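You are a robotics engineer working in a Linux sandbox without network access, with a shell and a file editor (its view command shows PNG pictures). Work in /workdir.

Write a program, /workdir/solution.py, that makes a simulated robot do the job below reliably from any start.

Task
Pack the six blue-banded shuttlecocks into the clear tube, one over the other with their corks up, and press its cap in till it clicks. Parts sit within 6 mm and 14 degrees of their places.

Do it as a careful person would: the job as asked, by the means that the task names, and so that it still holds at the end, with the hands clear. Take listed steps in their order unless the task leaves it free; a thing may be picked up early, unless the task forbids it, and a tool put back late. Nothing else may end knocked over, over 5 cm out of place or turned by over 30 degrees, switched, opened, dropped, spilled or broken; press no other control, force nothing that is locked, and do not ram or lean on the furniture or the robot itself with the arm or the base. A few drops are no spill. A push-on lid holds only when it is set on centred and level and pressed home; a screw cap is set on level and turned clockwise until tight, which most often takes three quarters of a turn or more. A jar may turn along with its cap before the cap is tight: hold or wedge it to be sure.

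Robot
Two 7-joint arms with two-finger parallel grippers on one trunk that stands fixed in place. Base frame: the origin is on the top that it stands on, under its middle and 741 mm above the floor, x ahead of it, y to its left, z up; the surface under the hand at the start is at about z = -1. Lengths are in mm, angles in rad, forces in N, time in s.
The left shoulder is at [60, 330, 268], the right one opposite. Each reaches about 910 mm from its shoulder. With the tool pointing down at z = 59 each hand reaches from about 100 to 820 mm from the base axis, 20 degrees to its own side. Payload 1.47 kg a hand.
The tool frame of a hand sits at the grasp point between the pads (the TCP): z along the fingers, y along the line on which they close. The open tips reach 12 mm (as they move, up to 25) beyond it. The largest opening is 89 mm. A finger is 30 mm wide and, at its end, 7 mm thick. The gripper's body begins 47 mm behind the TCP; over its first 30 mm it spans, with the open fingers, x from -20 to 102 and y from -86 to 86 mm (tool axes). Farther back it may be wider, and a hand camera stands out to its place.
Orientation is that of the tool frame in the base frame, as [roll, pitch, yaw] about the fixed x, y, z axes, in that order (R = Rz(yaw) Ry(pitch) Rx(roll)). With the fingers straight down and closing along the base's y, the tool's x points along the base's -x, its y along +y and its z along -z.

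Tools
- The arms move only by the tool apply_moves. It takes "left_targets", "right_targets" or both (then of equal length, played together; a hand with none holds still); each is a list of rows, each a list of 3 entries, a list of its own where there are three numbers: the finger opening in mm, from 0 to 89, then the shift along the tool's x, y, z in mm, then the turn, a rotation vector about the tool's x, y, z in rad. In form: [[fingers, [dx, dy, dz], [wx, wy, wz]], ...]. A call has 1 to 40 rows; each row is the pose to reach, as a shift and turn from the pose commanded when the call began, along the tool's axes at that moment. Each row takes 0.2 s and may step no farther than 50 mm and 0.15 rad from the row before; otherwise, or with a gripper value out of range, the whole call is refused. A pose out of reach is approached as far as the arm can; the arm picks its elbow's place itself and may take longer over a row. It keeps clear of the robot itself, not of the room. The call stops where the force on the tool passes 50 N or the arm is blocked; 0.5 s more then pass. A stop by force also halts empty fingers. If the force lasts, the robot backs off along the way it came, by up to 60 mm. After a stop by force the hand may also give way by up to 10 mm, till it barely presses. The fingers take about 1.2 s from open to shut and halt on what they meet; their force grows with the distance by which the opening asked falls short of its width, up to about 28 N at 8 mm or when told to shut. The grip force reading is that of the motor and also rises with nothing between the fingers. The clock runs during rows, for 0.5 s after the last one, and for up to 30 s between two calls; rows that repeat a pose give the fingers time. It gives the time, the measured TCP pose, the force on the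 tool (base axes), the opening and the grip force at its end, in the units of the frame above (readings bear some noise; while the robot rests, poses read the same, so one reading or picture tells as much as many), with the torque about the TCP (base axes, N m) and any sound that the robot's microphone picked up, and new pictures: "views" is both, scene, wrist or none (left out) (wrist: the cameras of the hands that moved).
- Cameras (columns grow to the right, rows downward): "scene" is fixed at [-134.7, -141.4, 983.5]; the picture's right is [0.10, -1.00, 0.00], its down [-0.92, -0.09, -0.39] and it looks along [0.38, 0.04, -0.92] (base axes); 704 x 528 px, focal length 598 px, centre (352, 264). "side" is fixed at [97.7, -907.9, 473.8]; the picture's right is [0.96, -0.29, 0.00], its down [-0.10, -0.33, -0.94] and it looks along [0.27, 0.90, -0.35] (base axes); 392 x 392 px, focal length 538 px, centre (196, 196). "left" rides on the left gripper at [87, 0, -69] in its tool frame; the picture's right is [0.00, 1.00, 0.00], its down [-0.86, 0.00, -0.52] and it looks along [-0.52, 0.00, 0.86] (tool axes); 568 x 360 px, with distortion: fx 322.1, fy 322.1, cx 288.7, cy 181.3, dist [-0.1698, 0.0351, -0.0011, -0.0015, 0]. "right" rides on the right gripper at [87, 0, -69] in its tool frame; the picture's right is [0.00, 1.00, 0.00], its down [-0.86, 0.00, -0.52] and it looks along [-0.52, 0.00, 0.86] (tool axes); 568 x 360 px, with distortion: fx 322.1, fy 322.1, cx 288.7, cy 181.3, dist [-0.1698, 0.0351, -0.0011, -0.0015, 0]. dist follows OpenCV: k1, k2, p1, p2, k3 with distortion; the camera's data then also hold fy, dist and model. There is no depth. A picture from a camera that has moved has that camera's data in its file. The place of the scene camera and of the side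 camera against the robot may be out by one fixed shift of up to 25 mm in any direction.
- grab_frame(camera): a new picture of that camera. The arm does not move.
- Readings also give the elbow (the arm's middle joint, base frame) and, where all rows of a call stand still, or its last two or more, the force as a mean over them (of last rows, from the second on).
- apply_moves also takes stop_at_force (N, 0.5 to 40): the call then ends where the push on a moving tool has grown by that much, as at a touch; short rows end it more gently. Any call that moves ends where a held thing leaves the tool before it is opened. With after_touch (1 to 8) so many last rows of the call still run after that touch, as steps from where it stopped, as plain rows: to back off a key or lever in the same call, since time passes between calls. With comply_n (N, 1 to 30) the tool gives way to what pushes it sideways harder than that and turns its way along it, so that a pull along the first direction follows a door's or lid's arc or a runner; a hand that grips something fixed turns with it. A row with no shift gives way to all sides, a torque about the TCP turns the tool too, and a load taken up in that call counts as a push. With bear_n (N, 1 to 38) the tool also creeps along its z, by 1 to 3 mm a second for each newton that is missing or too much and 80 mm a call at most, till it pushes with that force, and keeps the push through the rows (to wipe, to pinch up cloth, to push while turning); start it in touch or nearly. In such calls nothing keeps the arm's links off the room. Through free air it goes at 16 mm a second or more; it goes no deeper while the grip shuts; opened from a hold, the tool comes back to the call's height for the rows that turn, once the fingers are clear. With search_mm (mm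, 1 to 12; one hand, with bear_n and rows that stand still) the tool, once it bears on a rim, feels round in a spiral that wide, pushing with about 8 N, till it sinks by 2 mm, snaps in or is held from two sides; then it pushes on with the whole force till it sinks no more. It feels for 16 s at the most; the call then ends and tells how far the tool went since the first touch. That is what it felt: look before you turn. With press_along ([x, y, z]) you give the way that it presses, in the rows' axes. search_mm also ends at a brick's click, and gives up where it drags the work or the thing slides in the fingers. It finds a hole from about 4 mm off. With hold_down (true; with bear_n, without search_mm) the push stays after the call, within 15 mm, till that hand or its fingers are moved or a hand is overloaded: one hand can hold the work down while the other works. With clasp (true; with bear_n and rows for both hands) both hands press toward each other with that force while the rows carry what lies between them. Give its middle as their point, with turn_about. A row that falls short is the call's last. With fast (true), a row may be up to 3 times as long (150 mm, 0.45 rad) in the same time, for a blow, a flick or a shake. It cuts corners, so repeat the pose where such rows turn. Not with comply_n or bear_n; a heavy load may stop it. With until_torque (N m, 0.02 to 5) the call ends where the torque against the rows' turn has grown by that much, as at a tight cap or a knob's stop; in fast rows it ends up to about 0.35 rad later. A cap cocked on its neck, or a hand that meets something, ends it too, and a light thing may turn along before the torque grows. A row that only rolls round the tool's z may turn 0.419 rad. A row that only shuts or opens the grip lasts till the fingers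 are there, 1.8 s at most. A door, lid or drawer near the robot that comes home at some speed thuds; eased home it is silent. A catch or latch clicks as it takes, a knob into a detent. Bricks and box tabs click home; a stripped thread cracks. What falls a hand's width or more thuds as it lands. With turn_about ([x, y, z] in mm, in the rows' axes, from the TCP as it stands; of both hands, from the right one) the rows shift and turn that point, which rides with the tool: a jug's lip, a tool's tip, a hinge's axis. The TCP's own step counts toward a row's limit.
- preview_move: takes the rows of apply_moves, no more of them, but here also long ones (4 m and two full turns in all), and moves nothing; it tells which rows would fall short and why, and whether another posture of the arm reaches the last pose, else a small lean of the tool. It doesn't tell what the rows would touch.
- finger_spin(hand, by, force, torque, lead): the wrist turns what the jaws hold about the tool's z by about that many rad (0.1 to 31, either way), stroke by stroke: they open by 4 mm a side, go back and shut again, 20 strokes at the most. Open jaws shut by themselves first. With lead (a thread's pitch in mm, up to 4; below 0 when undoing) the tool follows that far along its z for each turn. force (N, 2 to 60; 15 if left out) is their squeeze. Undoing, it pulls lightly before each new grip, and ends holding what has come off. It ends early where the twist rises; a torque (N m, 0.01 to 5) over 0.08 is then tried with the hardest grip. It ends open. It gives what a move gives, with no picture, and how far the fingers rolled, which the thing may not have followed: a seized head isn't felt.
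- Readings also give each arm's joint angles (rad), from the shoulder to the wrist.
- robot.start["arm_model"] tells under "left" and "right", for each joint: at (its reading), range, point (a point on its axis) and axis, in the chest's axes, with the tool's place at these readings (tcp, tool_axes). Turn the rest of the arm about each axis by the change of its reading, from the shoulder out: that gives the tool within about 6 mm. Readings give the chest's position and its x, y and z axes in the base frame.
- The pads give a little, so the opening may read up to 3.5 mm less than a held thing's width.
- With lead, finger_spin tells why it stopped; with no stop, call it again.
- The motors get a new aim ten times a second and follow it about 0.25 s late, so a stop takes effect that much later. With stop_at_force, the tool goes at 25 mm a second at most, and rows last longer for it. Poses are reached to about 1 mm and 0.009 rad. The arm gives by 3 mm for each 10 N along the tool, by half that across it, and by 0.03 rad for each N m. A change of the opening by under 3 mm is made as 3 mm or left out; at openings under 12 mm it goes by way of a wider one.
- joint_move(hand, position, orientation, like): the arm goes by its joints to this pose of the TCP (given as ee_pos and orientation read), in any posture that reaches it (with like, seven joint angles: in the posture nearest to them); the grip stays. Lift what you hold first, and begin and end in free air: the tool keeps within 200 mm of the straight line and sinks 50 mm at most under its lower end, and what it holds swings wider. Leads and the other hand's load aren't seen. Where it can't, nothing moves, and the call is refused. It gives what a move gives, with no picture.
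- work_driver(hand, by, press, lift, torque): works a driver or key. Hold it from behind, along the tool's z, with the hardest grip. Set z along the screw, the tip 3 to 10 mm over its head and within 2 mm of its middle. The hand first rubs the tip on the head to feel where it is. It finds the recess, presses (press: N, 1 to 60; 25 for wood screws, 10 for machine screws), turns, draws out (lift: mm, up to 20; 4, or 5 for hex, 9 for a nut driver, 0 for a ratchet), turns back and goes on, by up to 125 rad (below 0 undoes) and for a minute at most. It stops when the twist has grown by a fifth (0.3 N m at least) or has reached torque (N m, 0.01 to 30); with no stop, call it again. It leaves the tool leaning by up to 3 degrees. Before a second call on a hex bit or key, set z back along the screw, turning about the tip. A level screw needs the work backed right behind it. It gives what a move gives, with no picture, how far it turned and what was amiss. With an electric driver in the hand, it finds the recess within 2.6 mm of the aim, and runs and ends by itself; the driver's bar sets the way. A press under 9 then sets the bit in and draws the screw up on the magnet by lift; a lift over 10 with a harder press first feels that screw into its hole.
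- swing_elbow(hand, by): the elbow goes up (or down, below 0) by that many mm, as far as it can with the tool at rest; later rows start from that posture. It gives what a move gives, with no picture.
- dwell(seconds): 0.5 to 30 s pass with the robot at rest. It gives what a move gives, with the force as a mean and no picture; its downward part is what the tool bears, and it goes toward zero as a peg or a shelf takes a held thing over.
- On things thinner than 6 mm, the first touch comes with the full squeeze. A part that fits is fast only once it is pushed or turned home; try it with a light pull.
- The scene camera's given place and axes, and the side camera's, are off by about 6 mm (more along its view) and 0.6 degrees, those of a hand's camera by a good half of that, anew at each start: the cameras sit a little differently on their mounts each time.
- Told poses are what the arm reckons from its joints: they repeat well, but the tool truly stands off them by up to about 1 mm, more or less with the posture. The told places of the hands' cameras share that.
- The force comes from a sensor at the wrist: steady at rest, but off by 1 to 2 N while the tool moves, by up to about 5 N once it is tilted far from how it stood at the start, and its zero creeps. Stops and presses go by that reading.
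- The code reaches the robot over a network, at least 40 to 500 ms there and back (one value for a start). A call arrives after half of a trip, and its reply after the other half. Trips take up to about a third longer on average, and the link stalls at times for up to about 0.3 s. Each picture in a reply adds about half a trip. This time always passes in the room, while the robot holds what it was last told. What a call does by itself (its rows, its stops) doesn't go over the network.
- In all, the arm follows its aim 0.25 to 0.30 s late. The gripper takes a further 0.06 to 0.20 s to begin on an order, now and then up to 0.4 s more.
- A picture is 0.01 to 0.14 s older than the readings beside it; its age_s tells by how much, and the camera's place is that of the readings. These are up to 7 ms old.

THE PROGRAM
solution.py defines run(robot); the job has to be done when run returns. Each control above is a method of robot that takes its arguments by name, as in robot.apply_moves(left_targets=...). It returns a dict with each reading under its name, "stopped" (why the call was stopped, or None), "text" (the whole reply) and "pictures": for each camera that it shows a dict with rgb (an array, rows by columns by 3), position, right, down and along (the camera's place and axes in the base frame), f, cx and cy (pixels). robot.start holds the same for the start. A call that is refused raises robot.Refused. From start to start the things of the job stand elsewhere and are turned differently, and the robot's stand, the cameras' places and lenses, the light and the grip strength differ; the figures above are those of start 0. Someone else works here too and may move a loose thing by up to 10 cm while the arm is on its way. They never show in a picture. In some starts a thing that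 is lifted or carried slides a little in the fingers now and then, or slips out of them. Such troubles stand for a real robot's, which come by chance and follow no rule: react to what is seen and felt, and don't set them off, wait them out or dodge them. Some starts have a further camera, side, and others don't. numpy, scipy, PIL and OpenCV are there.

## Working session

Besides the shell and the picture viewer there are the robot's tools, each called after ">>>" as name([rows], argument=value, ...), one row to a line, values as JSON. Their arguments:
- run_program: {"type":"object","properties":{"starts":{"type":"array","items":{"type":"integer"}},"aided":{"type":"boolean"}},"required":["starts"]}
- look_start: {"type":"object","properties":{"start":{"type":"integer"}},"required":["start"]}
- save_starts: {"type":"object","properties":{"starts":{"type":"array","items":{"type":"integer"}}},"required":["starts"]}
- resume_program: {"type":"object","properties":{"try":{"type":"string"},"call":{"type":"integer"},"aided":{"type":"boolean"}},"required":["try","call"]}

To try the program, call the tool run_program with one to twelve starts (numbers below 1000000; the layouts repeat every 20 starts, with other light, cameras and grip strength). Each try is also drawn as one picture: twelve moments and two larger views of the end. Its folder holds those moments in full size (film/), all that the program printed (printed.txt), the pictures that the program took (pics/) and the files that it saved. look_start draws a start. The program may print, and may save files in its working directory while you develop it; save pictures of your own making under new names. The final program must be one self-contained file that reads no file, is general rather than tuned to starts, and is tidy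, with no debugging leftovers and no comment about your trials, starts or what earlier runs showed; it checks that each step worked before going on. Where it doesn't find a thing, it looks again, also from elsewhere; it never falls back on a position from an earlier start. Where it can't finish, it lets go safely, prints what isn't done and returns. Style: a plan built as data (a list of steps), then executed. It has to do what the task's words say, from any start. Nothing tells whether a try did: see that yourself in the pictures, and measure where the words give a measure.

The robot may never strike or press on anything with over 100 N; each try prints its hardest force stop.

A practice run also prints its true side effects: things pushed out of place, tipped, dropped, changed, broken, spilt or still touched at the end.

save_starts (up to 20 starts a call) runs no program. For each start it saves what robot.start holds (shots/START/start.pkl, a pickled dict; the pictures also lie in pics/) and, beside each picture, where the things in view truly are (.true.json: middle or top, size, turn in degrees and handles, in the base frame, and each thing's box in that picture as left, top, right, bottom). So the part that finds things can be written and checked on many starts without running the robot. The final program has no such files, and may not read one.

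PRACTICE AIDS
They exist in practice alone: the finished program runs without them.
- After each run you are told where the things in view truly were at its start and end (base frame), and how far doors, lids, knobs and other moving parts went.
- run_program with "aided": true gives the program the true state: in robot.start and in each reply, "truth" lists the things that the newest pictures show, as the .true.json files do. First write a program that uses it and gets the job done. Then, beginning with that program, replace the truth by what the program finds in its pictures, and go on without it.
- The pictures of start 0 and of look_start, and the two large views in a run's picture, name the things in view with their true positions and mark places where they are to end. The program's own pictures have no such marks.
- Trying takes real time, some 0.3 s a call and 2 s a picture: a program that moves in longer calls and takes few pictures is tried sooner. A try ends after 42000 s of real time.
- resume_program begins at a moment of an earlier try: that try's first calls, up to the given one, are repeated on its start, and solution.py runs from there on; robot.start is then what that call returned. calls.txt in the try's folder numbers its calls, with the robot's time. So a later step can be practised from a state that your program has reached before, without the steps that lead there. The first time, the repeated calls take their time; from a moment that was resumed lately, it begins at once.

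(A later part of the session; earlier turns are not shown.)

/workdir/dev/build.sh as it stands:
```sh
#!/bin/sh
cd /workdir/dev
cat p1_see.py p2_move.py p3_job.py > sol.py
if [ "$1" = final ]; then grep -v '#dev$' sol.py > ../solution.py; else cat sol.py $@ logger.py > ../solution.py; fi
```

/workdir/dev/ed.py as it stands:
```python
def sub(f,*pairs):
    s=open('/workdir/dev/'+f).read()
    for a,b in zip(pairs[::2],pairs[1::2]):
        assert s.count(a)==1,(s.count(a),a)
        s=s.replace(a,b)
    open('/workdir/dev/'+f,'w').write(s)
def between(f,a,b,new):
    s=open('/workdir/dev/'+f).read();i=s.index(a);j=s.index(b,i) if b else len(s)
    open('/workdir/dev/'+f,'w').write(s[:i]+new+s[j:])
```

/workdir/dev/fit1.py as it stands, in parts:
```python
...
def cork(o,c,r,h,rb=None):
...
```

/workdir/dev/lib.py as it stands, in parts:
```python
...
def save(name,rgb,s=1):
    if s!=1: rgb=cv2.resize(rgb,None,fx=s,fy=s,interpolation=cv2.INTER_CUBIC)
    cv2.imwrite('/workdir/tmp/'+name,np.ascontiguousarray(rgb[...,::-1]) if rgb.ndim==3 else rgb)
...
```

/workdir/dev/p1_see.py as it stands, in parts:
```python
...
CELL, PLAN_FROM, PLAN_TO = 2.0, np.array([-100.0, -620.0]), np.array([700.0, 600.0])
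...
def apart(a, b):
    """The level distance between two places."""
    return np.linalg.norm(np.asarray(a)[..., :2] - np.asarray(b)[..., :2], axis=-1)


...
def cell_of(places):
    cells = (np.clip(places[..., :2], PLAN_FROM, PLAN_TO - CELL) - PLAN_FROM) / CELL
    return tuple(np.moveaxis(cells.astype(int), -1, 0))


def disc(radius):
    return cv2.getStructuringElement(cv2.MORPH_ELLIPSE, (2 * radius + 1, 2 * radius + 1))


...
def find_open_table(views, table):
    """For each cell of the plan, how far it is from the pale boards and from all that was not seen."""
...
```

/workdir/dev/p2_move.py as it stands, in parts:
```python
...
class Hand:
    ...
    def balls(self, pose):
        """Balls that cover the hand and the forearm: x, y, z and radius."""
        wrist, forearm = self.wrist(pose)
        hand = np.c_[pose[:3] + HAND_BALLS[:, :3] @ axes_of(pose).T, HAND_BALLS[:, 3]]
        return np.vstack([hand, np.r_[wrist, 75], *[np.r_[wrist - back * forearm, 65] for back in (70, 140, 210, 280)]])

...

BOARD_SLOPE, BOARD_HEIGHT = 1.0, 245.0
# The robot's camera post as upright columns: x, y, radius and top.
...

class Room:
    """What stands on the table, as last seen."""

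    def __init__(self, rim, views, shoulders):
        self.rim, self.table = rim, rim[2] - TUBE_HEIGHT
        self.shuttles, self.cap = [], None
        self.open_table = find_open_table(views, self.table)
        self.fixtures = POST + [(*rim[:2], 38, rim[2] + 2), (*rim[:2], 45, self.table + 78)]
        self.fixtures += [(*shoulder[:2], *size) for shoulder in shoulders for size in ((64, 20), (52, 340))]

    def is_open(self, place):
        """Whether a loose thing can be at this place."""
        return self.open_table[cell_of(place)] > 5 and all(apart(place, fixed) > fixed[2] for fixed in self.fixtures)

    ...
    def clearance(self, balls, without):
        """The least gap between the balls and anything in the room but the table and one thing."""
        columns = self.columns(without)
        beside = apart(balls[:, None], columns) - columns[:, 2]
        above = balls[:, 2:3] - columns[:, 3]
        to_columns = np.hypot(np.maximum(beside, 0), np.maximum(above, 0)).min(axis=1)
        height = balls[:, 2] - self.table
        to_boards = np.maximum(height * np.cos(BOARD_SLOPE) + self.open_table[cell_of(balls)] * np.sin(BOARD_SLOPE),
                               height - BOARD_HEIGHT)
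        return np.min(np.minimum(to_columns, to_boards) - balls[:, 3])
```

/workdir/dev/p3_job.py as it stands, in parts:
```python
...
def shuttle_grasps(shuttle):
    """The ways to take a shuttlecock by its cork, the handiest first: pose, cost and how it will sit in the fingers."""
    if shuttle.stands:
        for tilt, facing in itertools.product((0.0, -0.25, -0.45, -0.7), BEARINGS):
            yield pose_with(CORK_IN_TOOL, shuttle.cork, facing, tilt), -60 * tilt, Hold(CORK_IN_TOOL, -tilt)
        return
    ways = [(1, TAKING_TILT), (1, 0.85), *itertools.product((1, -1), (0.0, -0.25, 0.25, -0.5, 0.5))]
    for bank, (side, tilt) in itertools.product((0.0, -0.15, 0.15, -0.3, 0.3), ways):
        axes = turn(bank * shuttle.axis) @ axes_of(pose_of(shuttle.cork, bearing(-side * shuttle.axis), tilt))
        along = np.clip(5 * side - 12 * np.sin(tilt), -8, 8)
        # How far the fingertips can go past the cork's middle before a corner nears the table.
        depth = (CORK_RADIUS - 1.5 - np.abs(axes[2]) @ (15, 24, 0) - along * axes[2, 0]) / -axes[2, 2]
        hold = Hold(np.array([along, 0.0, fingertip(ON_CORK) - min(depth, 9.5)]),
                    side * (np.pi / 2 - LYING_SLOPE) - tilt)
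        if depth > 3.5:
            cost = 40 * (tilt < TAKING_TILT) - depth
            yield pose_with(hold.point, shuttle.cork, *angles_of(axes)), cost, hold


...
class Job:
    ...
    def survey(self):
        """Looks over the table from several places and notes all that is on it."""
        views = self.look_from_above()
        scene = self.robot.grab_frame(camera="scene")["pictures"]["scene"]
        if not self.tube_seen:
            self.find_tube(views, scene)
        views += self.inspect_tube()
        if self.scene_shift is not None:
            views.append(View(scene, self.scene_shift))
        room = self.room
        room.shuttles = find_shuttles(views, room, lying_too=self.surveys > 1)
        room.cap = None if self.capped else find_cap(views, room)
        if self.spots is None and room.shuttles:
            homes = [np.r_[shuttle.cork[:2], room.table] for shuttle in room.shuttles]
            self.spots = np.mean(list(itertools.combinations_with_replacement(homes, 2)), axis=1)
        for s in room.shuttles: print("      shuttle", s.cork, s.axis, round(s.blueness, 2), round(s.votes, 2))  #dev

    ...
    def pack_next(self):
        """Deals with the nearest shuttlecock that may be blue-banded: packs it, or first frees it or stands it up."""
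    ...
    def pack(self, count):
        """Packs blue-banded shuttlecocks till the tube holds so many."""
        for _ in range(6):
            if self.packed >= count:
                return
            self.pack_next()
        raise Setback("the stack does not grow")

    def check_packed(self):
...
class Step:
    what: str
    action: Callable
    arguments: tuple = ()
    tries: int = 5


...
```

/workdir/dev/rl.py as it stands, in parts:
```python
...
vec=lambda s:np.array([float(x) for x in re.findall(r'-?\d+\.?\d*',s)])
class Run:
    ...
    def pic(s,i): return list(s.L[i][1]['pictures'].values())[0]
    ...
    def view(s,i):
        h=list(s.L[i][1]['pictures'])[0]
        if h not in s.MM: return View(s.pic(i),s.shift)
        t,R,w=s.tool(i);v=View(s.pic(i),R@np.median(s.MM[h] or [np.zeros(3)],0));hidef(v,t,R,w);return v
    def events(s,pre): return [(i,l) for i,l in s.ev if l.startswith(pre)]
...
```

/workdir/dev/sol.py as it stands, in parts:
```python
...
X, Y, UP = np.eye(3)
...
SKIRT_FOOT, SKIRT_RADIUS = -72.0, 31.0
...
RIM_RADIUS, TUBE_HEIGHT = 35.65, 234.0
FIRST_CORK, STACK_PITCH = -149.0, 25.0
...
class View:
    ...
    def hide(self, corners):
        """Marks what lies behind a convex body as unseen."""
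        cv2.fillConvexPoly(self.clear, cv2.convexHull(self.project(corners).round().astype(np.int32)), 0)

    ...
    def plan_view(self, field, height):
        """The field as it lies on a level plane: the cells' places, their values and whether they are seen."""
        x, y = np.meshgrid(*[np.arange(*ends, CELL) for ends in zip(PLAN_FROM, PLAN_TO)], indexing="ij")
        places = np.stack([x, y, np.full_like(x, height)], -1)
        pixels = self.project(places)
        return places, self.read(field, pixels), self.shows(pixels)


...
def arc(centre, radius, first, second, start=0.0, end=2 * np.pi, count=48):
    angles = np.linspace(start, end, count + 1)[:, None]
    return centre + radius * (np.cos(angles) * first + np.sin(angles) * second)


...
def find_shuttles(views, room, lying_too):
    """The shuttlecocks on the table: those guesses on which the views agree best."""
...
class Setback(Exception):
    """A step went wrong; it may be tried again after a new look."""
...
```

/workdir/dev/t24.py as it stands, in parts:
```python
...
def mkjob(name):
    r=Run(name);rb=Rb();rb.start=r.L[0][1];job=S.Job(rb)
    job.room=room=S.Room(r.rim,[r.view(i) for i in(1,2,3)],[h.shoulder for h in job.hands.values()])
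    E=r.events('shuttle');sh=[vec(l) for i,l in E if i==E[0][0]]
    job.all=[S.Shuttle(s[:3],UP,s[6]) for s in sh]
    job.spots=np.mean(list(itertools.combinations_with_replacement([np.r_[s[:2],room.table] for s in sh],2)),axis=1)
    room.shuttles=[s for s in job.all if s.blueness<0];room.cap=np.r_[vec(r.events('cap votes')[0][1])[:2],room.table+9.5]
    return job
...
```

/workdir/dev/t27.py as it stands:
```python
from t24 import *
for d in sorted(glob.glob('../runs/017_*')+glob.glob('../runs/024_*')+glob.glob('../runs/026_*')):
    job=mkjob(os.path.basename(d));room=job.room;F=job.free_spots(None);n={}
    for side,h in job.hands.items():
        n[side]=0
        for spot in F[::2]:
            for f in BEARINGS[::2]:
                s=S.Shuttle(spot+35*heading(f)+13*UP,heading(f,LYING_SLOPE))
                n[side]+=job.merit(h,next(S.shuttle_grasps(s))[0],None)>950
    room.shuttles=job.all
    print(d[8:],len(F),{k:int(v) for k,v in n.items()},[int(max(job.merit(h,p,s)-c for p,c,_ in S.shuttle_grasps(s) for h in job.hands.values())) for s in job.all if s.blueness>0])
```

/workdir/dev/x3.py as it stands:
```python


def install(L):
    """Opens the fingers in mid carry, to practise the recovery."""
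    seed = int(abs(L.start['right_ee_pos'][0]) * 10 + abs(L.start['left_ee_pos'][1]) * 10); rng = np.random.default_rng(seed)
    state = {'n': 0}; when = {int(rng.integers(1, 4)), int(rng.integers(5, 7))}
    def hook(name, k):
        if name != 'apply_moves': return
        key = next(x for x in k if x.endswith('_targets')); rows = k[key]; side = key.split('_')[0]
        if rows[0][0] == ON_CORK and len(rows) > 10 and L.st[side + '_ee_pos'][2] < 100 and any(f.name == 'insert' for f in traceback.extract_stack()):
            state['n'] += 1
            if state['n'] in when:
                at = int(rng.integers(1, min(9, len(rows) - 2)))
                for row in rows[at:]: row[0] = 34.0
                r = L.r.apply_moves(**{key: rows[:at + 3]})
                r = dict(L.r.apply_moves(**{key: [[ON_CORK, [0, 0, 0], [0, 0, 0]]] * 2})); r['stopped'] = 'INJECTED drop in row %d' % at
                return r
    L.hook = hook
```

View /workdir/tmp/a.png

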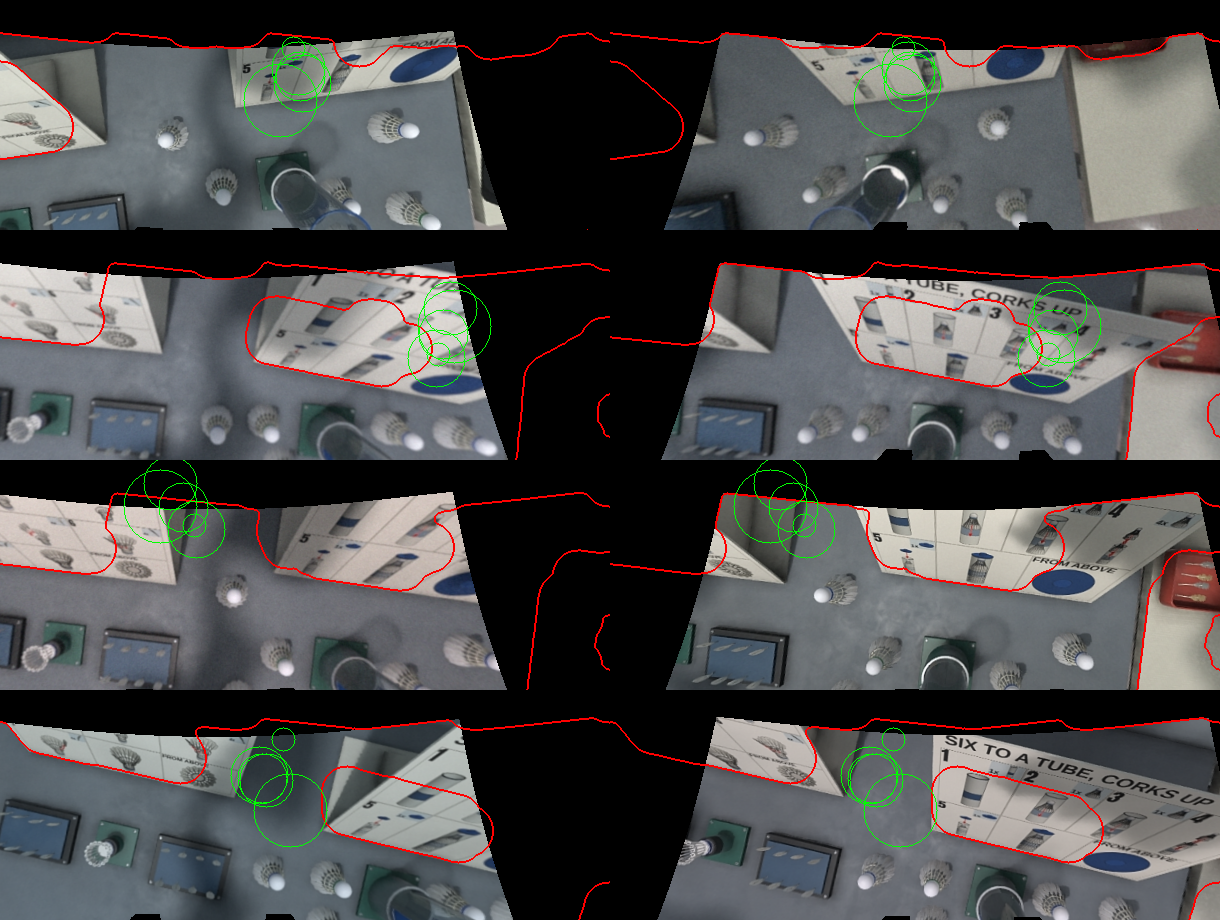

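```bash
cd /workdir/dev && cat > t30.py <<'P'
from t24 import *
from PIL import Image
out=[]
for n in ('029_start23','029_start32','029_start35','027_start26','024_start14','017_start9'):
    r=Run(n);table=r.rim[2]-234;row=[];row2=[]
    for i in (1,3,2):
        v=r.view(i)
        P,L,sh=v.plan_view(v.light,table);B=v.plan_view(cv2.GaussianBlur(v.blue,(0,0),1.5),table)[1]
        bare=sh&(P[...,0]<430)&(np.abs(P[...,1]+80)<320)
        L=L-np.median(L[bare]);B=B-np.median(B[bare])
        row.append(np.clip(128+L*128,0,255)*sh);row2.append(np.clip(128-B*500,0,255)*sh)
    c=lambda a,k:a[::-1,::-1][30:230,[0,110,220][k]:[0,110,220][k]+380]
    out.append(np.hstack([c(a,k) for k,a in enumerate(row)]+[c(a,k) for k,a in enumerate(row2)]))
Image.fromarray(np.vstack(out).astype(np.uint8)).resize((1710,900)).save('../tmp/a.png')
P
python t30.py
```

```text
(no output)
```

View /workdir/tmp/a.png

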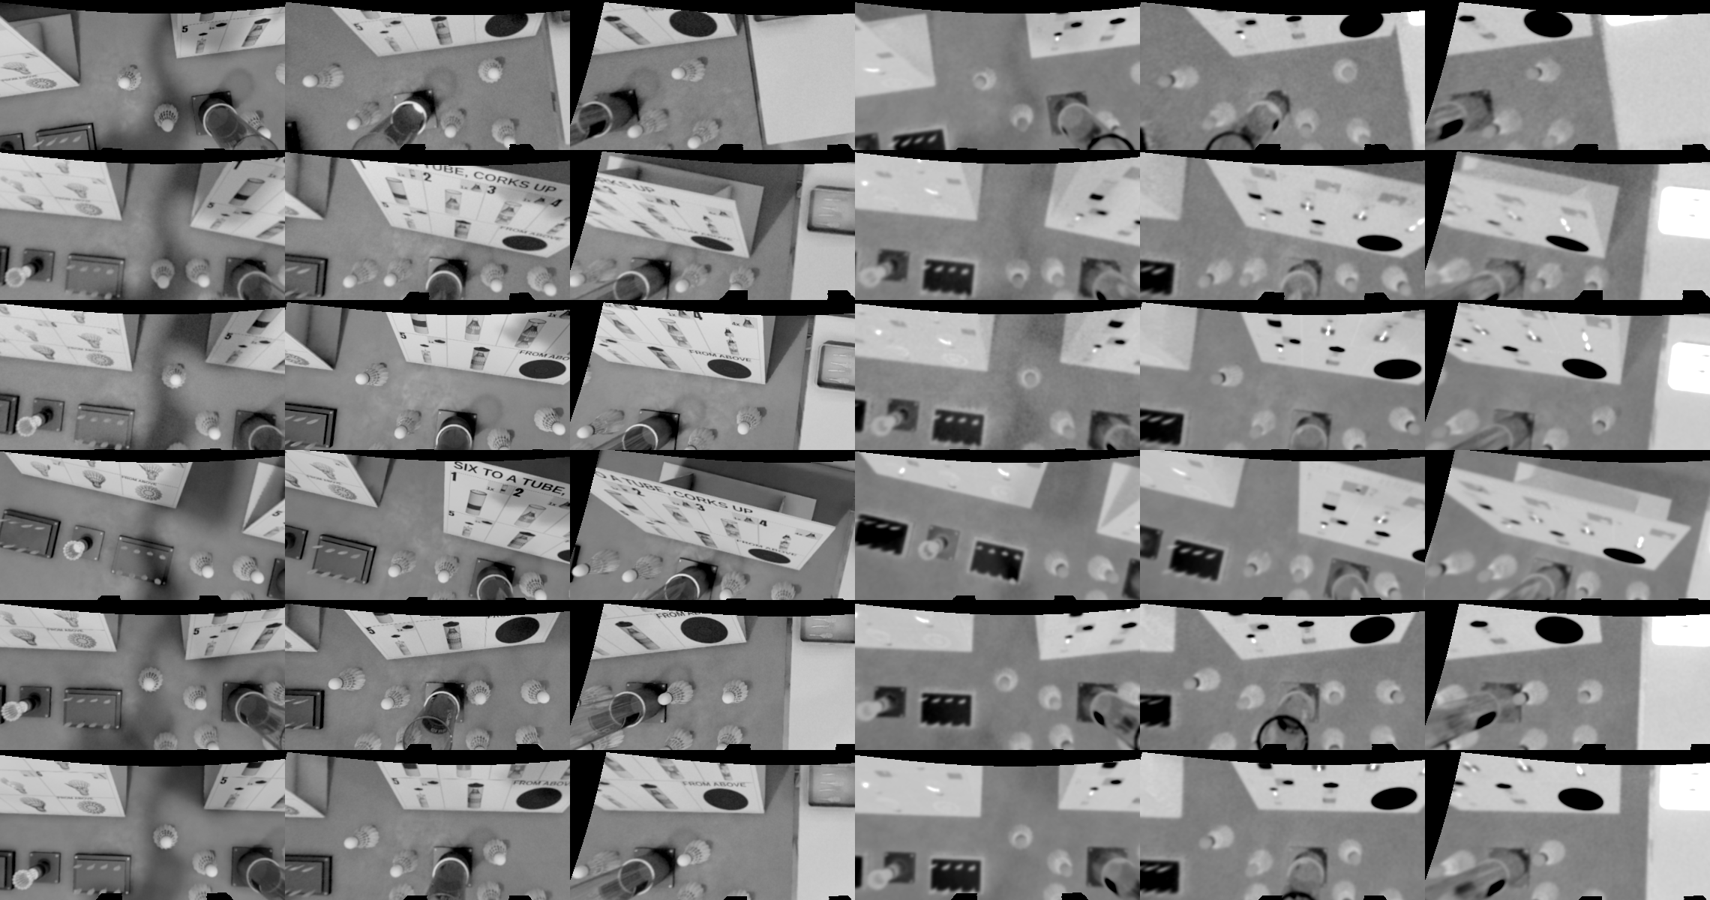

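```bash
cd /workdir/dev && python - <<'P'
from ed import *
between('p1_see.py','def find_open_table','def band_colour','''def find_open_table(views, table):
    """For each cell of the plan, how far it is from the boards and from all that was not seen."""
    votes = 0.0
    for view in views:
        places, blue, shown = view.plan_view(cv2.GaussianBlur(view.blue, (0, 0), 1.5), table)
        table_colour = np.median(blue[shown & (apart(places, (300, -50)) < 300)])
        votes = votes + shown * (0.7 - cv2.medianBlur(np.uint8(np.abs(blue - table_colour - 0.02) > 0.08), 7))
    blocked = cv2.morphologyEx(np.uint8(votes <= 0), cv2.MORPH_OPEN, disc(2))
    blocked = ndimage.binary_fill_holes(cv2.morphologyEx(blocked, cv2.MORPH_CLOSE, disc(3)))
    blocked = cv2.morphologyEx(np.uint8(blocked), cv2.MORPH_OPEN, np.ones((61, 61), np.uint8))
    return CELL * (ndimage.distance_transform_edt(1 - blocked) - ndimage.distance_transform_edt(blocked))


''')
P
./build.sh; cat > t31.py <<'P'
from t24 import *
from PIL import Image
out=[];res=[]
for d in sorted(glob.glob('../runs/01[5-9]_*')+glob.glob('../runs/02*_*')):
    n=os.path.basename(d)
    if n[4:] in [x[0][4:] for x in res]: continue
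    try: job=mkjob(n);r=Run(n)
    except Exception as e: continue
    room=job.room
    if len(job.all)<8: continue
    acc=0;w=0
    for i in (1,2,3):
        v=r.view(i);rgb=np.asarray(r.pic(i)['rgb'],np.float32);sh=v.plan_view(v.light,room.table)[2]
        acc=acc+np.stack([v.plan_view(rgb[...,c],room.table)[1]*sh for c in range(3)],-1);w=w+sh*1.
    im=(acc/np.maximum(w,1)[...,None]).astype(np.uint8);im[np.abs(room.open_table)<4.5]=(255,0,0)
    im=cv2.resize(im[::-1,::-1][:330].copy(),None,fx=.5,fy=.5,interpolation=cv2.INTER_AREA);cv2.putText(im,n[9:],(2,160),0,.5,(255,255,0),1);out.append(im)
    res.append((n,int(min(room.open_table[S.cell_of(s.cork)] for s in job.all[:8])),int(room.open_table[S.cell_of(room.cap)])))
print(res)
while len(out)%6: out.append(out[0]*0)
Image.fromarray(np.vstack([np.hstack(out[i:i+6]) for i in range(0,len(out),6)])).save('../tmp/a.png')
P
python t31.py
```

```text
[('017_start10', 80, 210), ('017_start11', 86, 199), ('017_start12', 80, 286), ('017_start13', 104, 286), ('017_start6', 76, 304), ('017_start8', 89, 350), ('017_start9', 108, 336), ('024_start14', 110, 338), ('024_start15', 103, 358), ('024_start16', 69, 230), ('024_start17', 86, 304), ('024_start18', 66, 183), ('024_start19', 93, 307), ('024_start28', 88, 354), ('024_start33', 102, 280), ('025_start21', 100, 280), ('025_start22', 78, 227), ('025_start23', 76, 354), ('025_start24', 110, 175), ('025_start25', 106, 349), ('026_start26', 75, 304), ('026_start27', 82, 248), ('027_start29', 106, 336), ('027_start30', 77, 209), ('027_start31', 84, 204), ('029_start32', 72, 283), ('029_start34', 116, 340), ('029_start35', 109, 357)]
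```

View /workdir/tmp/a.png

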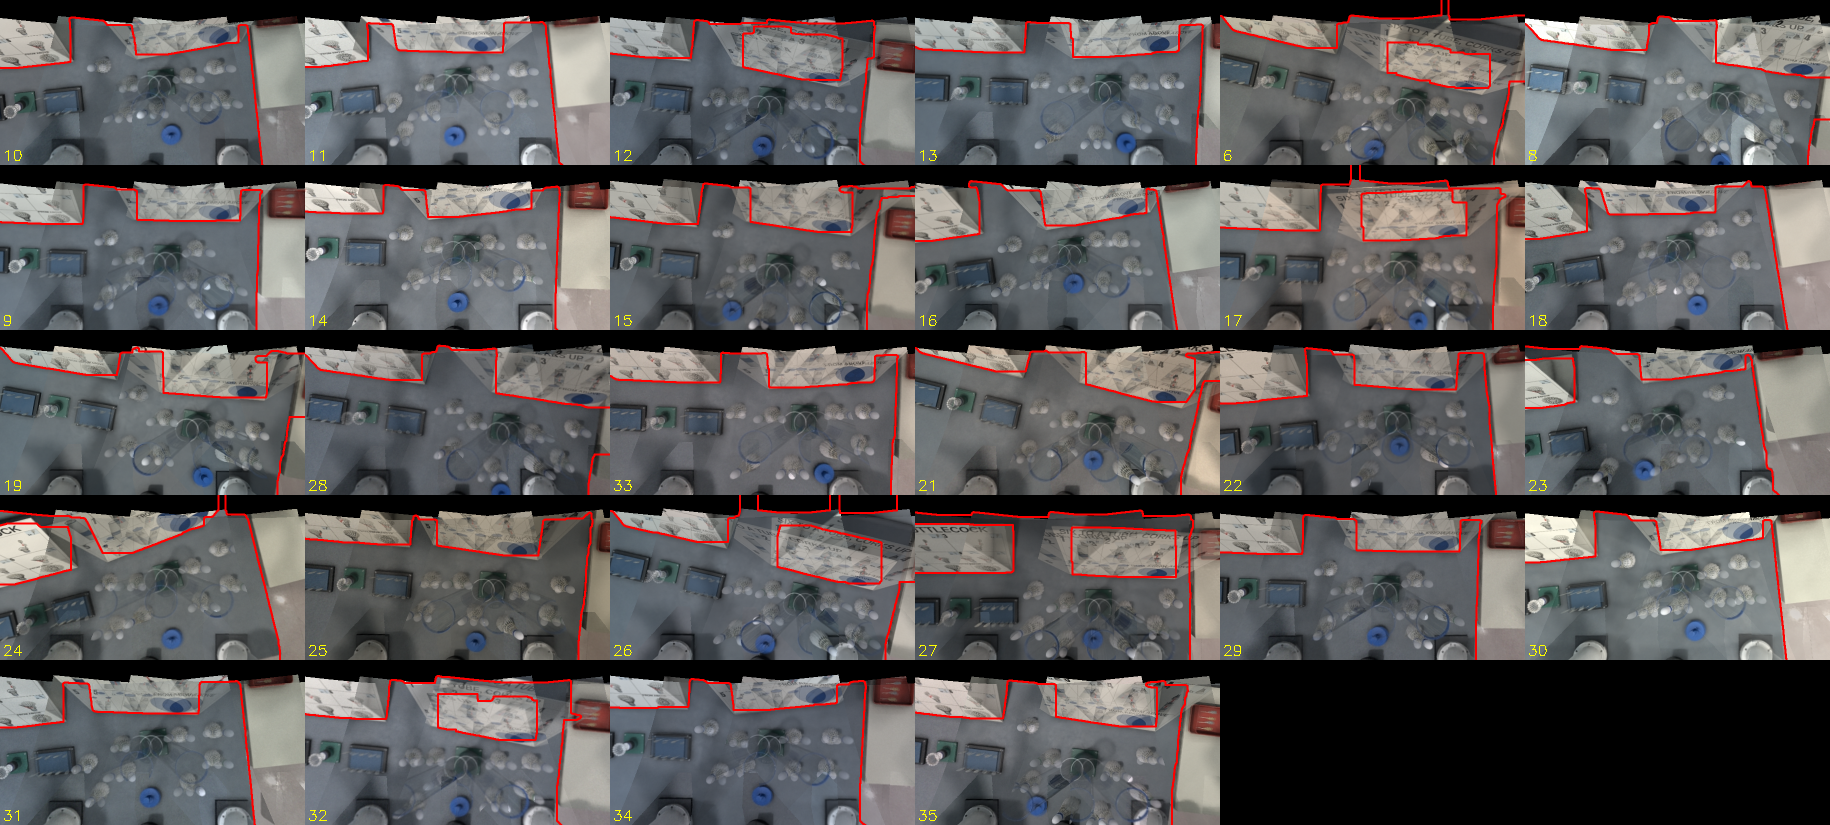

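```bash
cd /workdir/dev && python - <<'P'
from ed import *
sub('p1_see.py','''    """For each cell of the plan, how far it is from the boards and from all that was not seen."""''','''    """The cells of the plan that are seen and that nothing as large as a board stands on."""''',
'''    blocked = cv2.morphologyEx(np.uint8(blocked), cv2.MORPH_OPEN, np.ones((61, 61), np.uint8))
    return CELL * (ndimage.distance_transform_edt(1 - blocked) - ndimage.distance_transform_edt(blocked))
''','''    return cv2.morphologyEx(np.uint8(blocked), cv2.MORPH_OPEN, np.ones((55, 55), np.uint8)) == 0
''')
sub('p2_move.py','''        self.open_table = find_open_table(views, self.table)
''','''        self.open_table = find_open_table(views, self.table)
        self.to_boards = board_distances(self.open_table)
''','''class Room:''','''def board_distances(open_table):
    """How far each voxel over the plan is from the boards, which lean back from where the open table ends."""
    behind = CELL * np.cumsum(~open_table & (np.cumsum(open_table, axis=0) > 0), axis=0)
    tops = np.minimum(ndimage.maximum_filter1d(behind, 11) * np.tan(BOARD_SLOPE), BOARD_HEIGHT)
    stride = round(VOXEL / CELL)
    return ndimage.distance_transform_edt(np.arange(0, 400, VOXEL) >= tops[::stride, ::stride, None], VOXEL)


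class Room:''','BOARD_SLOPE, BOARD_HEIGHT = 1.0, 245.0','BOARD_SLOPE, BOARD_HEIGHT, VOXEL = 1.0, 245.0, 8.0',
'self.open_table[cell_of(place)] > 5 and','self.open_table[cell_of(place)] and',
'''        height = balls[:, 2] - self.table
        to_boards = np.maximum(height * np.cos(BOARD_SLOPE) + self.open_table[cell_of(balls)] * np.sin(BOARD_SLOPE),
                               height - BOARD_HEIGHT)
''','''        voxels = (balls[:, :3] - [*PLAN_FROM, self.table]) / VOXEL
        to_boards = ndimage.map_coordinates(self.to_boards, voxels.T, order=1, mode="nearest")
''')
sub('p3_job.py','''*itertools.product((1, -1), (0.0, -0.25, 0.25, -0.5, 0.5))]''','''(-1, -0.5), (-1, 0.5), *itertools.product((1, -1), (0.0, -0.25, 0.25))]''')
P
./build.sh; cat > t29.py <<'P'
from t24 import *
for n,side,p in (('029_start23','left',[505.8,-12.7,95,.26,-.25,0]),('029_start23','right',[494,-22.5,54,.22,0,0]),('029_start32','right',[348.5,-249,158,-.26,-1,0]),('029_start35','left',[477,159,166,.52,-1,0]),('027_start26','right',[538.9,93.3,45.5,-.66,0,.14]),('027_start26','left',[527,109,26,-.7,.95,0]),('027_start21','right',[471,48,64,2.62,.95,0])):
    job=mkjob(n);room=job.room;room.shuttles=[];B=job.hands[side].balls(np.array(p))
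    print(n,[round(room.clearance(b[None],None)) for b in B])
P
python t29.py; python t27.py
```

```text
029_start23 [41, 34, 52, 41, 59, 43, 40, 34, 59, 82, 7, -24, 96, 116, 146, 188, 236]
029_start23 [26, 22, 43, 38, 60, 49, 45, 47, 73, 85, 21, -14, 44, 93, 146, 197, 180]
029_start32 [96, 107, 78, 92, 51, 65, 42, 11, -5, 2, 6, -14, 50, 106, 112, 110, 109]
029_start35 [102, 105, 82, 98, 59, 81, 38, 0, -15, 9, 4, 1, 48, 103, 135, 177, 224]
027_start26 [-14, 28, -13, 46, -4, 72, 22, 25, 68, 100, 46, 53, 70, 118, 126, 145, 183]
027_start26 [-15, 19, -10, 32, 4, 62, 30, 42, 100, 149, 58, 44, 151, 216, 190, 177, 184]
027_start21 [108, 95, 81, 86, 47, 69, 55, 21, 3, -28, 100, 135, -27, 44, 105, 120, 143]
017_start10 8 {'left': 6, 'right': 5} [1006, 1011, 1024, 1024, 1024, 1006]
017_start11 12 {'left': 12, 'right': 6} [1006, 1005, 1024, 1007, 1024, 1023]
017_start12 10 {'left': 4, 'right': 2} [1021, 1002, 1024, 1024, 1009, 1015]
017_start13 14 {'left': 15, 'right': 11} [1005, 1006, 1003, 1024, 1024, 1024]
017_start6 9 {'left': 8, 'right': 6} [989, 988, 1023, 1024, 1009, 1024]
017_start8 10 {'left': 2, 'right': 0} [990, 987, 1024, 1024, 1024, 980]
017_start9 10 {'left': 6, 'right': 5} [1020, 1009, 1023, 1023, 1024, 1024]
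024_start14 9 {'left': 9, 'right': 6} [1024, 1024, 1006, 989, 1023, 1024]
024_start15 11 {'left': 5, 'right': 3} [1005, 1022, 1024, 1024, 1010, 1020]
024_start16 7 {'left': 5, 'right': 2} [1006, 1007, 1024, 1009, 1023, 1024]
024_start17 10 {'left': 3, 'right': 0} [993, 1004, 1020, 1024, 1009, 1024]
024_start18 12 {'left': 9, 'right': 9} [1005, 1006, 1024, 1009, 1024, 1024]
024_start19 10 {'left': 5, 'right': 6} [995, 1003, 1024, 997, 1024, 1024]
024_start28 9 {'left': 2, 'right': 1} [987, 990, 1024, 982, 1024, 1024]
024_start33 15 {'left': 20, 'right': 8} [1005, 1006, 1024, 1024, 1003, 1024]
026_start18 12 {'left': 10, 'right': 9} [1005, 1006, 1024, 1009, 1024, 1024]
026_start21 9 {'left': 16, 'right': 11} [990, 978, 1020, 1024, 1022, 1024]
026_start23 12 {'left': 6, 'right': 6} [1006, 1009, 993, 1024, 1024, 1024]
026_start24 12 {'left': 8, 'right': 11} [1006, 989, 1024, 1010, 1024, 1024]
026_start26 9 {'left': 9, 'right': 7} [989, 985, 1023, 1008, 1024, 1024]
026_start27 7 {'left': 7, 'right': 7} [1022, 1021, 995, 1008, 1011, 1024]
```

```bash
cd /workdir/dev && python - <<'P'
from ed import *
sub('p3_job.py','''        room = self.room
        room.shuttles = find''','''        room = self.room
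        if self.packed:
            heights = (-TUBE_HEIGHT, FIRST_CORK + (self.packed - 1) * STACK_PITCH)
            for view in views:
                view.hide(np.vstack([arc(room.rim + height * UP, SKIRT_RADIUS, X, Y) for height in heights]))
        room.shuttles = find''',
'''        for _ in range(6):
            if self.packed >= count:
                return
            self.pack_next()
        raise Setback("the stack does not grow")
''','''        for _ in range(6):
            if self.packed < count:
                self.pack_next()
        if self.packed < count:
            raise Setback("the stack does not grow")
''','tries: int = 5','tries: int = 6')
P
./build.sh; grep -c "blue left" ../runs/0[12]*/full.txt | grep -v ":0"; cat > t32.py <<'P'
from t24 import *
from multiprocessing import Pool
def one(n):
    try: job=mkjob(n);r=Run(n)
    except Exception as e: return []
    room=job.room;E=r.events('shuttle');out=[]
    for i in sorted({i for i,l in E})[1:4]:
        top=[vec(l) for j,l in r.events('top') if j==i]
        if not top or top[0][3]<.55: continue
        V=[r.view(k) for k in (i-5,i-4,i-3,i-1,i,i-2)]
        for v in V: v.hide(np.vstack([S.arc(room.rim+h*UP,31,X,Y) for h in(-234,top[0][2])]))
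        F=S.find_shuttles(V,room,True)
        old=[vec(l) for j,l in E if j==i]
        out.append('%s %d top %d old %d %s new %d %s'%(n,i,top[0][2],len(old),[(o[:2].tolist(),float(o[6]),float(o[7])) for o in old if o[7]<.75],len(F),[(s.cork[:2].tolist(),round(float(s.blueness),2),round(float(s.votes),2)) for s in F if s.votes<.75]))
    return out
if __name__=='__main__':
    N=[os.path.basename(d) for d in sorted(glob.glob('../runs/024_*')+glob.glob('../runs/027_*')+glob.glob('../runs/029_*'))]
    with Pool(8) as p:
        for o in p.map(one,N): print('\n'.join(o))
P
nproc; time python t32.py
```

```text
2
024_start14 37 top -23 old 2 [] new 2 []
024_start15 38 top -23 old 2 [] new 2 []
024_start16 37 top -23 old 2 [] new 2 []
024_start17 37 top -20 old 2 [] new 2 []
024_start18 25 top -98 old 5 [] new 5 []
024_start18 31 top -101 old 5 [] new 5 []
024_start19 37 top -26 old 2 [] new 2 []
024_start28 37 top -23 old 2 [] new 2 []
024_start28 44 top -23 old 2 [] new 2 []
024_start33 37 top -23 old 2 [] new 2 []
027_start18 18 top -152 old 7 [([214.0, 72.0], 0.09, 0.46)] new 7 [([220.0, 74.0], 0.12, 0.46)]
027_start18 34 top -98 old 5 [] new 5 []
027_start18 45 top -74 old 4 [] new 4 []
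027_start21 38 top -71 old 4 [] new 4 []
027_start21 50 top -50 old 3 [] new 3 []
027_start26 33 top -98 old 6 [([544.0, 92.0], 0.07, 0.5), ([338.0, -192.0], 0.03, 0.43)] new 5 [([544.0, 92.0], 0.07, 0.5)]
027_start26 48 top -50 old 3 [] new 3 []
027_start29 18 top -143 old 7 [] new 7 []
027_start29 33 top -101 old 5 [] new 5 []
027_start29 47 top -44 old 4 [([370.0, -54.0], 0.12, 0.45)] new 3 []
027_start30 34 top -101 old 5 [] new 5 []
027_start30 52 top -23 old 2 [] new 2 []
027_start31 34 top -101 old 5 [] new 5 []
027_start31 54 top -23 old 2 [] new 2 []
029_start22 18 top -149 old 7 [] new 7 []
029_start22 37 top -77 old 4 [] new 4 []
029_start22 48 top -44 old 4 [([398.0, -132.0], 0.04, 0.44)] new 3 []
029_start23 37 top -68 old 4 [([508.0, 312.0], 0.59, 0.65)] new 4 [([508.0, 312.0], 0.59, 0.65)]
029_start23 44 top -74 old 4 [] new 4 []
029_start24 22 top -125 old 6 [] new 6 []
029_start24 33 top -98 old 5 [] new 5 []
029_start24 44 top -68 old 4 [] new 4 []
029_start25 18 top -149 old 7 [] new 7 []
029_start25 33 top -98 old 5 [] new 5 []
029_start25 54 top -23 old 2 [] new 2 []
029_start27 18 top -146 old 8 [([238.0, -192.0], 0.01, 0.41)] new 7 []
029_start27 37 top -74 old 4 [] new 4 []
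029_start27 43 top -74 old 4 [] new 4 []
029_start32 22 top -119 old 6 [] new 6 []
029_start32 37 top -71 old 5 [([340.0, -60.0], 0.1, 0.43)] new 4 []
029_start32 48 top -47 old 4 [([350.0, -62.0], 0.11, 0.41)] new 3 []
029_start34 22 top -125 old 6 [] new 6 []
029_start34 37 top -74 old 4 [] new 4 []
029_start34 43 top -71 old 4 [] new 4 []
029_start35 22 top -125 old 6 [] new 6 []
029_start35 37 top -71 old 5 [([330.0, -102.0], 0.02, 0.45)] new 4 [([-6.0, -196.0], 0.34, 0.75)]
029_start35 44 top -77 old 5 [([-6.0, -196.0], 0.3, 0.59), ([330.0, -102.0], 0.02, 0.45)] new 4 [([-6.0, -196.0], 0.3, 0.59)]
real	1m35.432s
user	3m7.296s
sys	0m1.540s
```

```bash
cd /workdir/dev && ./build.sh x3.py
```

```text
(no output)
```

>>> run_program(starts=[23,24,28,32,36,37,38,39], aided=true)

```text
start 23: the program ran to its end; ended at 721 s after 296 calls; force stops 0; side effects: none; picture: runs/030_start23/film.png
truly, at the start (base frame, mm): 
truly, at the end (base frame, mm): blue-banded shuttlecock middle [342.0, 29.0, 72.0], turned -122.0 degrees; blue-banded shuttlecock middle [343.0, 28.0, 172.0], turned 13.0 degrees; blue-banded shuttlecock middle [342.0, 29.0, 122.0], turned 18.0 degrees; blue-banded shuttlecock middle [342.0, 29.0, 47.0], turned 73.0 degrees; blue-banded shuttlecock middle [342.0, 28.0, 147.0], turned -91.0 degrees; blue-banded shuttlecock middle [343.0, 29.0, 97.0], turned -98.0 degrees; blue tube cap middle [341.0, 28.0, 233.0], turned 168.0 degrees; leaflet middle [479.0, 603.0, 125.0], turned -82.0 degrees; flight feather middle [278.0, 467.0, 29.0], turned 8.0 degrees; bare shuttlecock head middle [243.0, 569.0, 46.0], turned -82.0 degrees; flight feather middle [282.0, 435.0, 29.0], turned 8.0 degrees; flight feather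 middle [288.0, 403.0, 29.0], turned 8.0 degrees; flight feather middle [218.0, 457.0, 29.0], turned 8.0 degrees; flight feather middle [223.0, 425.0, 29.0], turned 8.0 degrees; flight feather middle [291.0, 371.0, 29.0], turned 8.0 degrees; flight feather middle [228.0, 395.0, 29.0], turned 8.0 degrees
pack shuttlecock 1: INJECTED drop in row 6
pack shuttlecock 5: INJECTED drop in row 8
Done: the shuttlecocks are packed and the cap has clicked home.

start 24: the program ran to its end; ended at 662 s after 297 calls; force stops 0; side effects: none; picture: runs/030_start24/film.png
truly, at the start (base frame, mm): 
truly, at the end (base frame, mm): blue-banded shuttlecock middle [375.0, -74.0, 176.0], turned -130.0 degrees; blue-banded shuttlecock middle [375.0, -75.0, 126.0], turned -70.0 degrees; blue-banded shuttlecock middle [375.0, -73.0, 151.0], turned 123.0 degrees; blue-banded shuttlecock middle [376.0, -75.0, 76.0], turned 132.0 degrees; blue-banded shuttlecock middle [376.0, -75.0, 51.0], turned -90.0 degrees; blue-banded shuttlecock middle [376.0, -76.0, 101.0], turned -93.0 degrees; blue tube cap middle [376.0, -76.0, 238.0], turned 139.0 degrees; leaflet middle [451.0, 511.0, 130.0], turned -76.0 degrees; bare shuttlecock head middle [220.0, 452.0, 50.0], turned -76.0 degrees; flight feather middle [266.0, 354.0, 34.0], turned 14.0 degrees; green-banded shuttlecock middle [349.0, -315.0, 40.0], turned 159.0 degrees; flight feather middle [273.0, 323.0, 34.0], turned 14.0 degrees; flight feather middle [207.0, 338.0, 34.0], turned 14.0 degrees; flight feather middle [282.0, 292.0, 34.0], turned 14.0 degrees; flight feather middle [215.0, 307.0, 34.0], turned 14.0 degrees
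pack shuttlecock 3: INJECTED drop in row 7
pack shuttlecock 4: INJECTED drop in row 2
pack shuttlecock 6: a pose is out of reach
Done: the shuttlecocks are packed and the cap has clicked home.

start 28: the program ran to its end; ended at 557 s after 263 calls; force stops 0; side effects: none; picture: runs/030_start28/film.png
truly, at the start (base frame, mm): 
truly, at the end (base frame, mm): blue-banded shuttlecock middle [76.0, 47.0, 13.0], turned -155.0 degrees; blue-banded shuttlecock middle [312.0, -199.0, 97.0], turned -70.0 degrees; blue-banded shuttlecock middle [312.0, -199.0, 147.0], turned -129.0 degrees; blue-banded shuttlecock middle [311.0, -200.0, 72.0], turned 86.0 degrees; blue-banded shuttlecock middle [312.0, -198.0, 47.0], turned -92.0 degrees; blue-banded shuttlecock middle [313.0, -198.0, 122.0], turned 144.0 degrees; blue tube cap middle [51.0, -180.0, 6.0], turned 123.0 degrees; leaflet middle [513.0, -369.0, 125.0], turned -99.0 degrees; bare shuttlecock head middle [372.0, 348.0, 46.0], turned -98.0 degrees; green-banded shuttlecock middle [194.0, -409.0, 35.0], turned 137.0 degrees
pack shuttlecock 2: INJECTED drop in row 5
pack shuttlecock 4: INJECTED drop in row 1
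pack shuttlecock 6: no further blue-banded shuttlecock is to be seen
pack shuttlecock 6: no further blue-banded shuttlecock is to be seen
pack shuttlecock 6: no further blue-banded shuttlecock is to be seen
pack shuttlecock 6: no further blue-banded shuttlecock is to be seen
pack shuttlecock 6: no further blue-banded shuttlecock is to be seen
pack shuttlecock 6: no further blue-banded shuttlecock is to be seen
Not done: pack shuttlecock 6; check the stack; straighten the stack; set the cap on the tube; press the cap in; take the hands awa

start 32: the program ran to its end; ended at 860 s after 349 calls; force stops 0; side effects: none; picture: runs/030_start32/film.png
truly, at the start (base frame, mm): 
truly, at the end (base frame, mm): blue-banded shuttlecock middle [294.0, -53.0, 47.0], turned -129.0 degrees; blue-banded shuttlecock middle [296.0, -53.0, 147.0], turned -108.0 degrees; blue-banded shuttlecock middle [295.0, -52.0, 97.0], turned 53.0 degrees; blue-banded shuttlecock middle [295.0, -53.0, 172.0], turned 61.0 degrees; blue-banded shuttlecock middle [294.0, -53.0, 72.0], turned -158.0 degrees; blue-banded shuttlecock middle [295.0, -52.0, 122.0], turned -81.0 degrees; blue tube cap middle [295.0, -52.0, 233.0], turned 69.0 degrees; bare shuttlecock head middle [332.0, 497.0, 46.0], turned -96.0 degrees; flight feather middle [341.0, 389.0, 29.0], turned -6.0 degrees; flight feather middle [280.0, 394.0, 29.0], turned -6.0 degrees; flight feather middle [337.0, 358.0, 29.0], turned -6.0 degrees; leaflet middle [569.0, 473.0, 125.0], turned -96.0 degrees; flight feather middle [277.0, 362.0, 29.0], turned -6.0 degrees; spoilt feather middle [441.0, -524.0, 9.0], turned -96.0 degrees; flight feather middle [335.0, 326.0, 29.0], turned -6.0 degrees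; spoilt feather middle [465.0, -531.0, 9.0], turned -93.0 degrees
pack shuttlecock 3: INJECTED drop in row 3
pack shuttlecock 5: INJECTED drop in row 3
pack shuttlecock 6: no further blue-banded shuttlecock is to be seen
pack shuttlecock 6: no further blue-banded shuttlecock is to be seen
pack shuttlecock 6: no further blue-banded shuttlecock is to be seen
pack shuttlecock 6: no further blue-banded shuttlecock is to be seen
Done: the shuttlecocks are packed and the cap has clicked home.

start 36: the program ran to its end; ended at 636 s after 308 calls; force stops 0; side effects: none; picture: runs/030_start36/film.png
truly, at the start (base frame, mm): 
truly, at the end (base frame, mm): blue-banded shuttlecock middle [355.0, -33.0, 70.0], turned -94.0 degrees; blue-banded shuttlecock middle [354.0, -32.0, 170.0], turned 17.0 degrees; blue-banded shuttlecock middle [355.0, -32.0, 120.0], turned 42.0 degrees; blue-banded shuttlecock middle [354.0, -32.0, 145.0], turned -48.0 degrees; blue-banded shuttlecock middle [354.0, -34.0, 46.0], turned -107.0 degrees; blue-banded shuttlecock middle [355.0, -33.0, 95.0], turned -108.0 degrees; blue tube cap middle [355.0, -33.0, 232.0], turned -128.0 degrees; leaflet middle [487.0, 543.0, 124.0], turned -81.0 degrees; bare shuttlecock head middle [251.0, 507.0, 44.0], turned -81.0 degrees; flight feather middle [288.0, 405.0, 28.0], turned 9.0 degrees; flight feather middle [291.0, 373.0, 28.0], turned 9.0 degrees; flight feather middle [227.0, 395.0, 28.0], turned 9.0 degrees; flight feather middle [297.0, 342.0, 28.0], turned 9.0 degrees; flight feather middle [232.0, 363.0, 28.0], turned 9.0 degrees; flight feather middle [238.0, 333.0, 28.0], turned 9.0 degrees; flight feather middle [301.0, 310.0, 28.0], turned 9.0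 degrees
pack shuttlecock 3: INJECTED drop in row 6
pack shuttlecock 5: INJECTED drop in row 5
Done: the shuttlecocks are packed and the cap has clicked home.

start 37: the program ran to its end; ended at 657 s after 273 calls; force stops 0; side effects: none; picture: runs/030_start37/film.png
truly, at the start (base frame, mm): 
truly, at the end (base frame, mm): blue-banded shuttlecock middle [298.0, -138.0, 94.0], turned -133.0 degrees; blue-banded shuttlecock middle [298.0, -137.0, 70.0], turned -69.0 degrees; blue-banded shuttlecock middle [300.0, -137.0, 144.0], turned 33.0 degrees; blue-banded shuttlecock middle [299.0, -138.0, 169.0], turned -3.0 degrees; blue-banded shuttlecock middle [298.0, -139.0, 45.0], turned -67.0 degrees; blue-banded shuttlecock middle [299.0, -137.0, 119.0], turned -166.0 degrees; blue tube cap middle [299.0, -138.0, 231.0], turned 178.0 degrees; bare shuttlecock head middle [300.0, 413.0, 44.0], turned -92.0 degrees; leaflet middle [538.0, 403.0, 123.0], turned -92.0 degrees; green-banded shuttlecock middle [205.0, -359.0, 33.0], turned 143.0 degrees; flight feather middle [316.0, 305.0, 27.0], turned -2.0 degrees; flight feather middle [255.0, 307.0, 27.0], turned -2.0 degrees; spoilt feather middle [474.0, -600.0, 7.0], turned -92.0 degrees
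pack shuttlecock 2: INJECTED drop in row 7
pack shuttlecock 4: INJECTED drop in row 3
Done: the shuttlecocks are packed and the cap has clicked home.

start 38: the program ran to its end; ended at 779 s after 371 calls; force stops 0; side effects: none; picture: runs/030_start38/film.png
truly, at the start (base frame, mm): 
truly, at the end (base frame, mm): blue-banded shuttlecock middle [374.0, -25.0, 78.0], turned -134.0 degrees; blue-banded shuttlecock middle [374.0, -25.0, 178.0], turned 14.0 degrees; blue-banded shuttlecock middle [374.0, -23.0, 103.0], turned 47.0 degrees; blue-banded shuttlecock middle [375.0, -24.0, 153.0], turned -86.0 degrees; blue-banded shuttlecock middle [375.0, -25.0, 53.0], turned -127.0 degrees; blue-banded shuttlecock middle [374.0, -24.0, 128.0], turned -64.0 degrees; blue tube cap middle [374.0, -24.0, 240.0], turned -106.0 degrees; leaflet middle [503.0, 553.0, 132.0], turned -81.0 degrees; bare shuttlecock head middle [267.0, 516.0, 52.0], turned -81.0 degrees; flight feather middle [304.0, 414.0, 36.0], turned 9.0 degrees; flight feather middle [308.0, 382.0, 36.0], turned 9.0 degrees; flight feather middle [244.0, 403.0, 36.0], turned 9.0 degrees; flight feather middle [314.0, 351.0, 36.0], turned 9.0 degrees; flight feather middle [249.0, 371.0, 36.0], turned 9.0 degrees; flight feather middle [255.0, 341.0, 36.0], turned 9.0 degrees; flight feather middle [318.0, 319.0, 36.0], turned 9.0 degrees
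pack shuttlecock 2: INJECTED drop in row 1
pack shuttlecock 4: INJECTED drop in row 3
pack shuttlecock 6: the fingers did not shut on it as they should
pack shuttlecock 6: the fingers did not shut on it as they should
pack shuttlecock 6: the fingers did not shut on it as they should
Done: the shuttlecocks are packed and the cap has clicked home.

start 39: the program ran to its end; ended at 597 s after 296 calls; force stops 0; side effects: none; picture: runs/030_start39/film.png
truly, at the start (base frame, mm): 
truly, at the end (base frame, mm): blue-banded shuttlecock middle [324.0, -182.0, 72.0], turned -153.0 degrees; blue-banded shuttlecock middle [322.0, -183.0, 172.0], turned 145.0 degrees; blue-banded shuttlecock middle [323.0, -182.0, 122.0], turned 56.0 degrees; blue-banded shuttlecock middle [322.0, -183.0, 147.0], turned -62.0 degrees; blue-banded shuttlecock middle [323.0, -183.0, 47.0], turned -171.0 degrees; blue-banded shuttlecock middle [324.0, -182.0, 97.0], turned -143.0 degrees; blue tube cap middle [323.0, -183.0, 233.0], turned 66.0 degrees; bare shuttlecock head middle [396.0, 362.0, 46.0], turned -100.0 degrees; green-banded shuttlecock middle [201.0, -391.0, 35.0], turned 135.0 degrees; spoilt feather middle [437.0, -664.0, 9.0], turned -100.0 degrees
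pack shuttlecock 2: INJECTED drop in row 5
pack shuttlecock 5: INJECTED drop in row 3
Done: the shuttlecocks are packed and the cap has clicked home.
```

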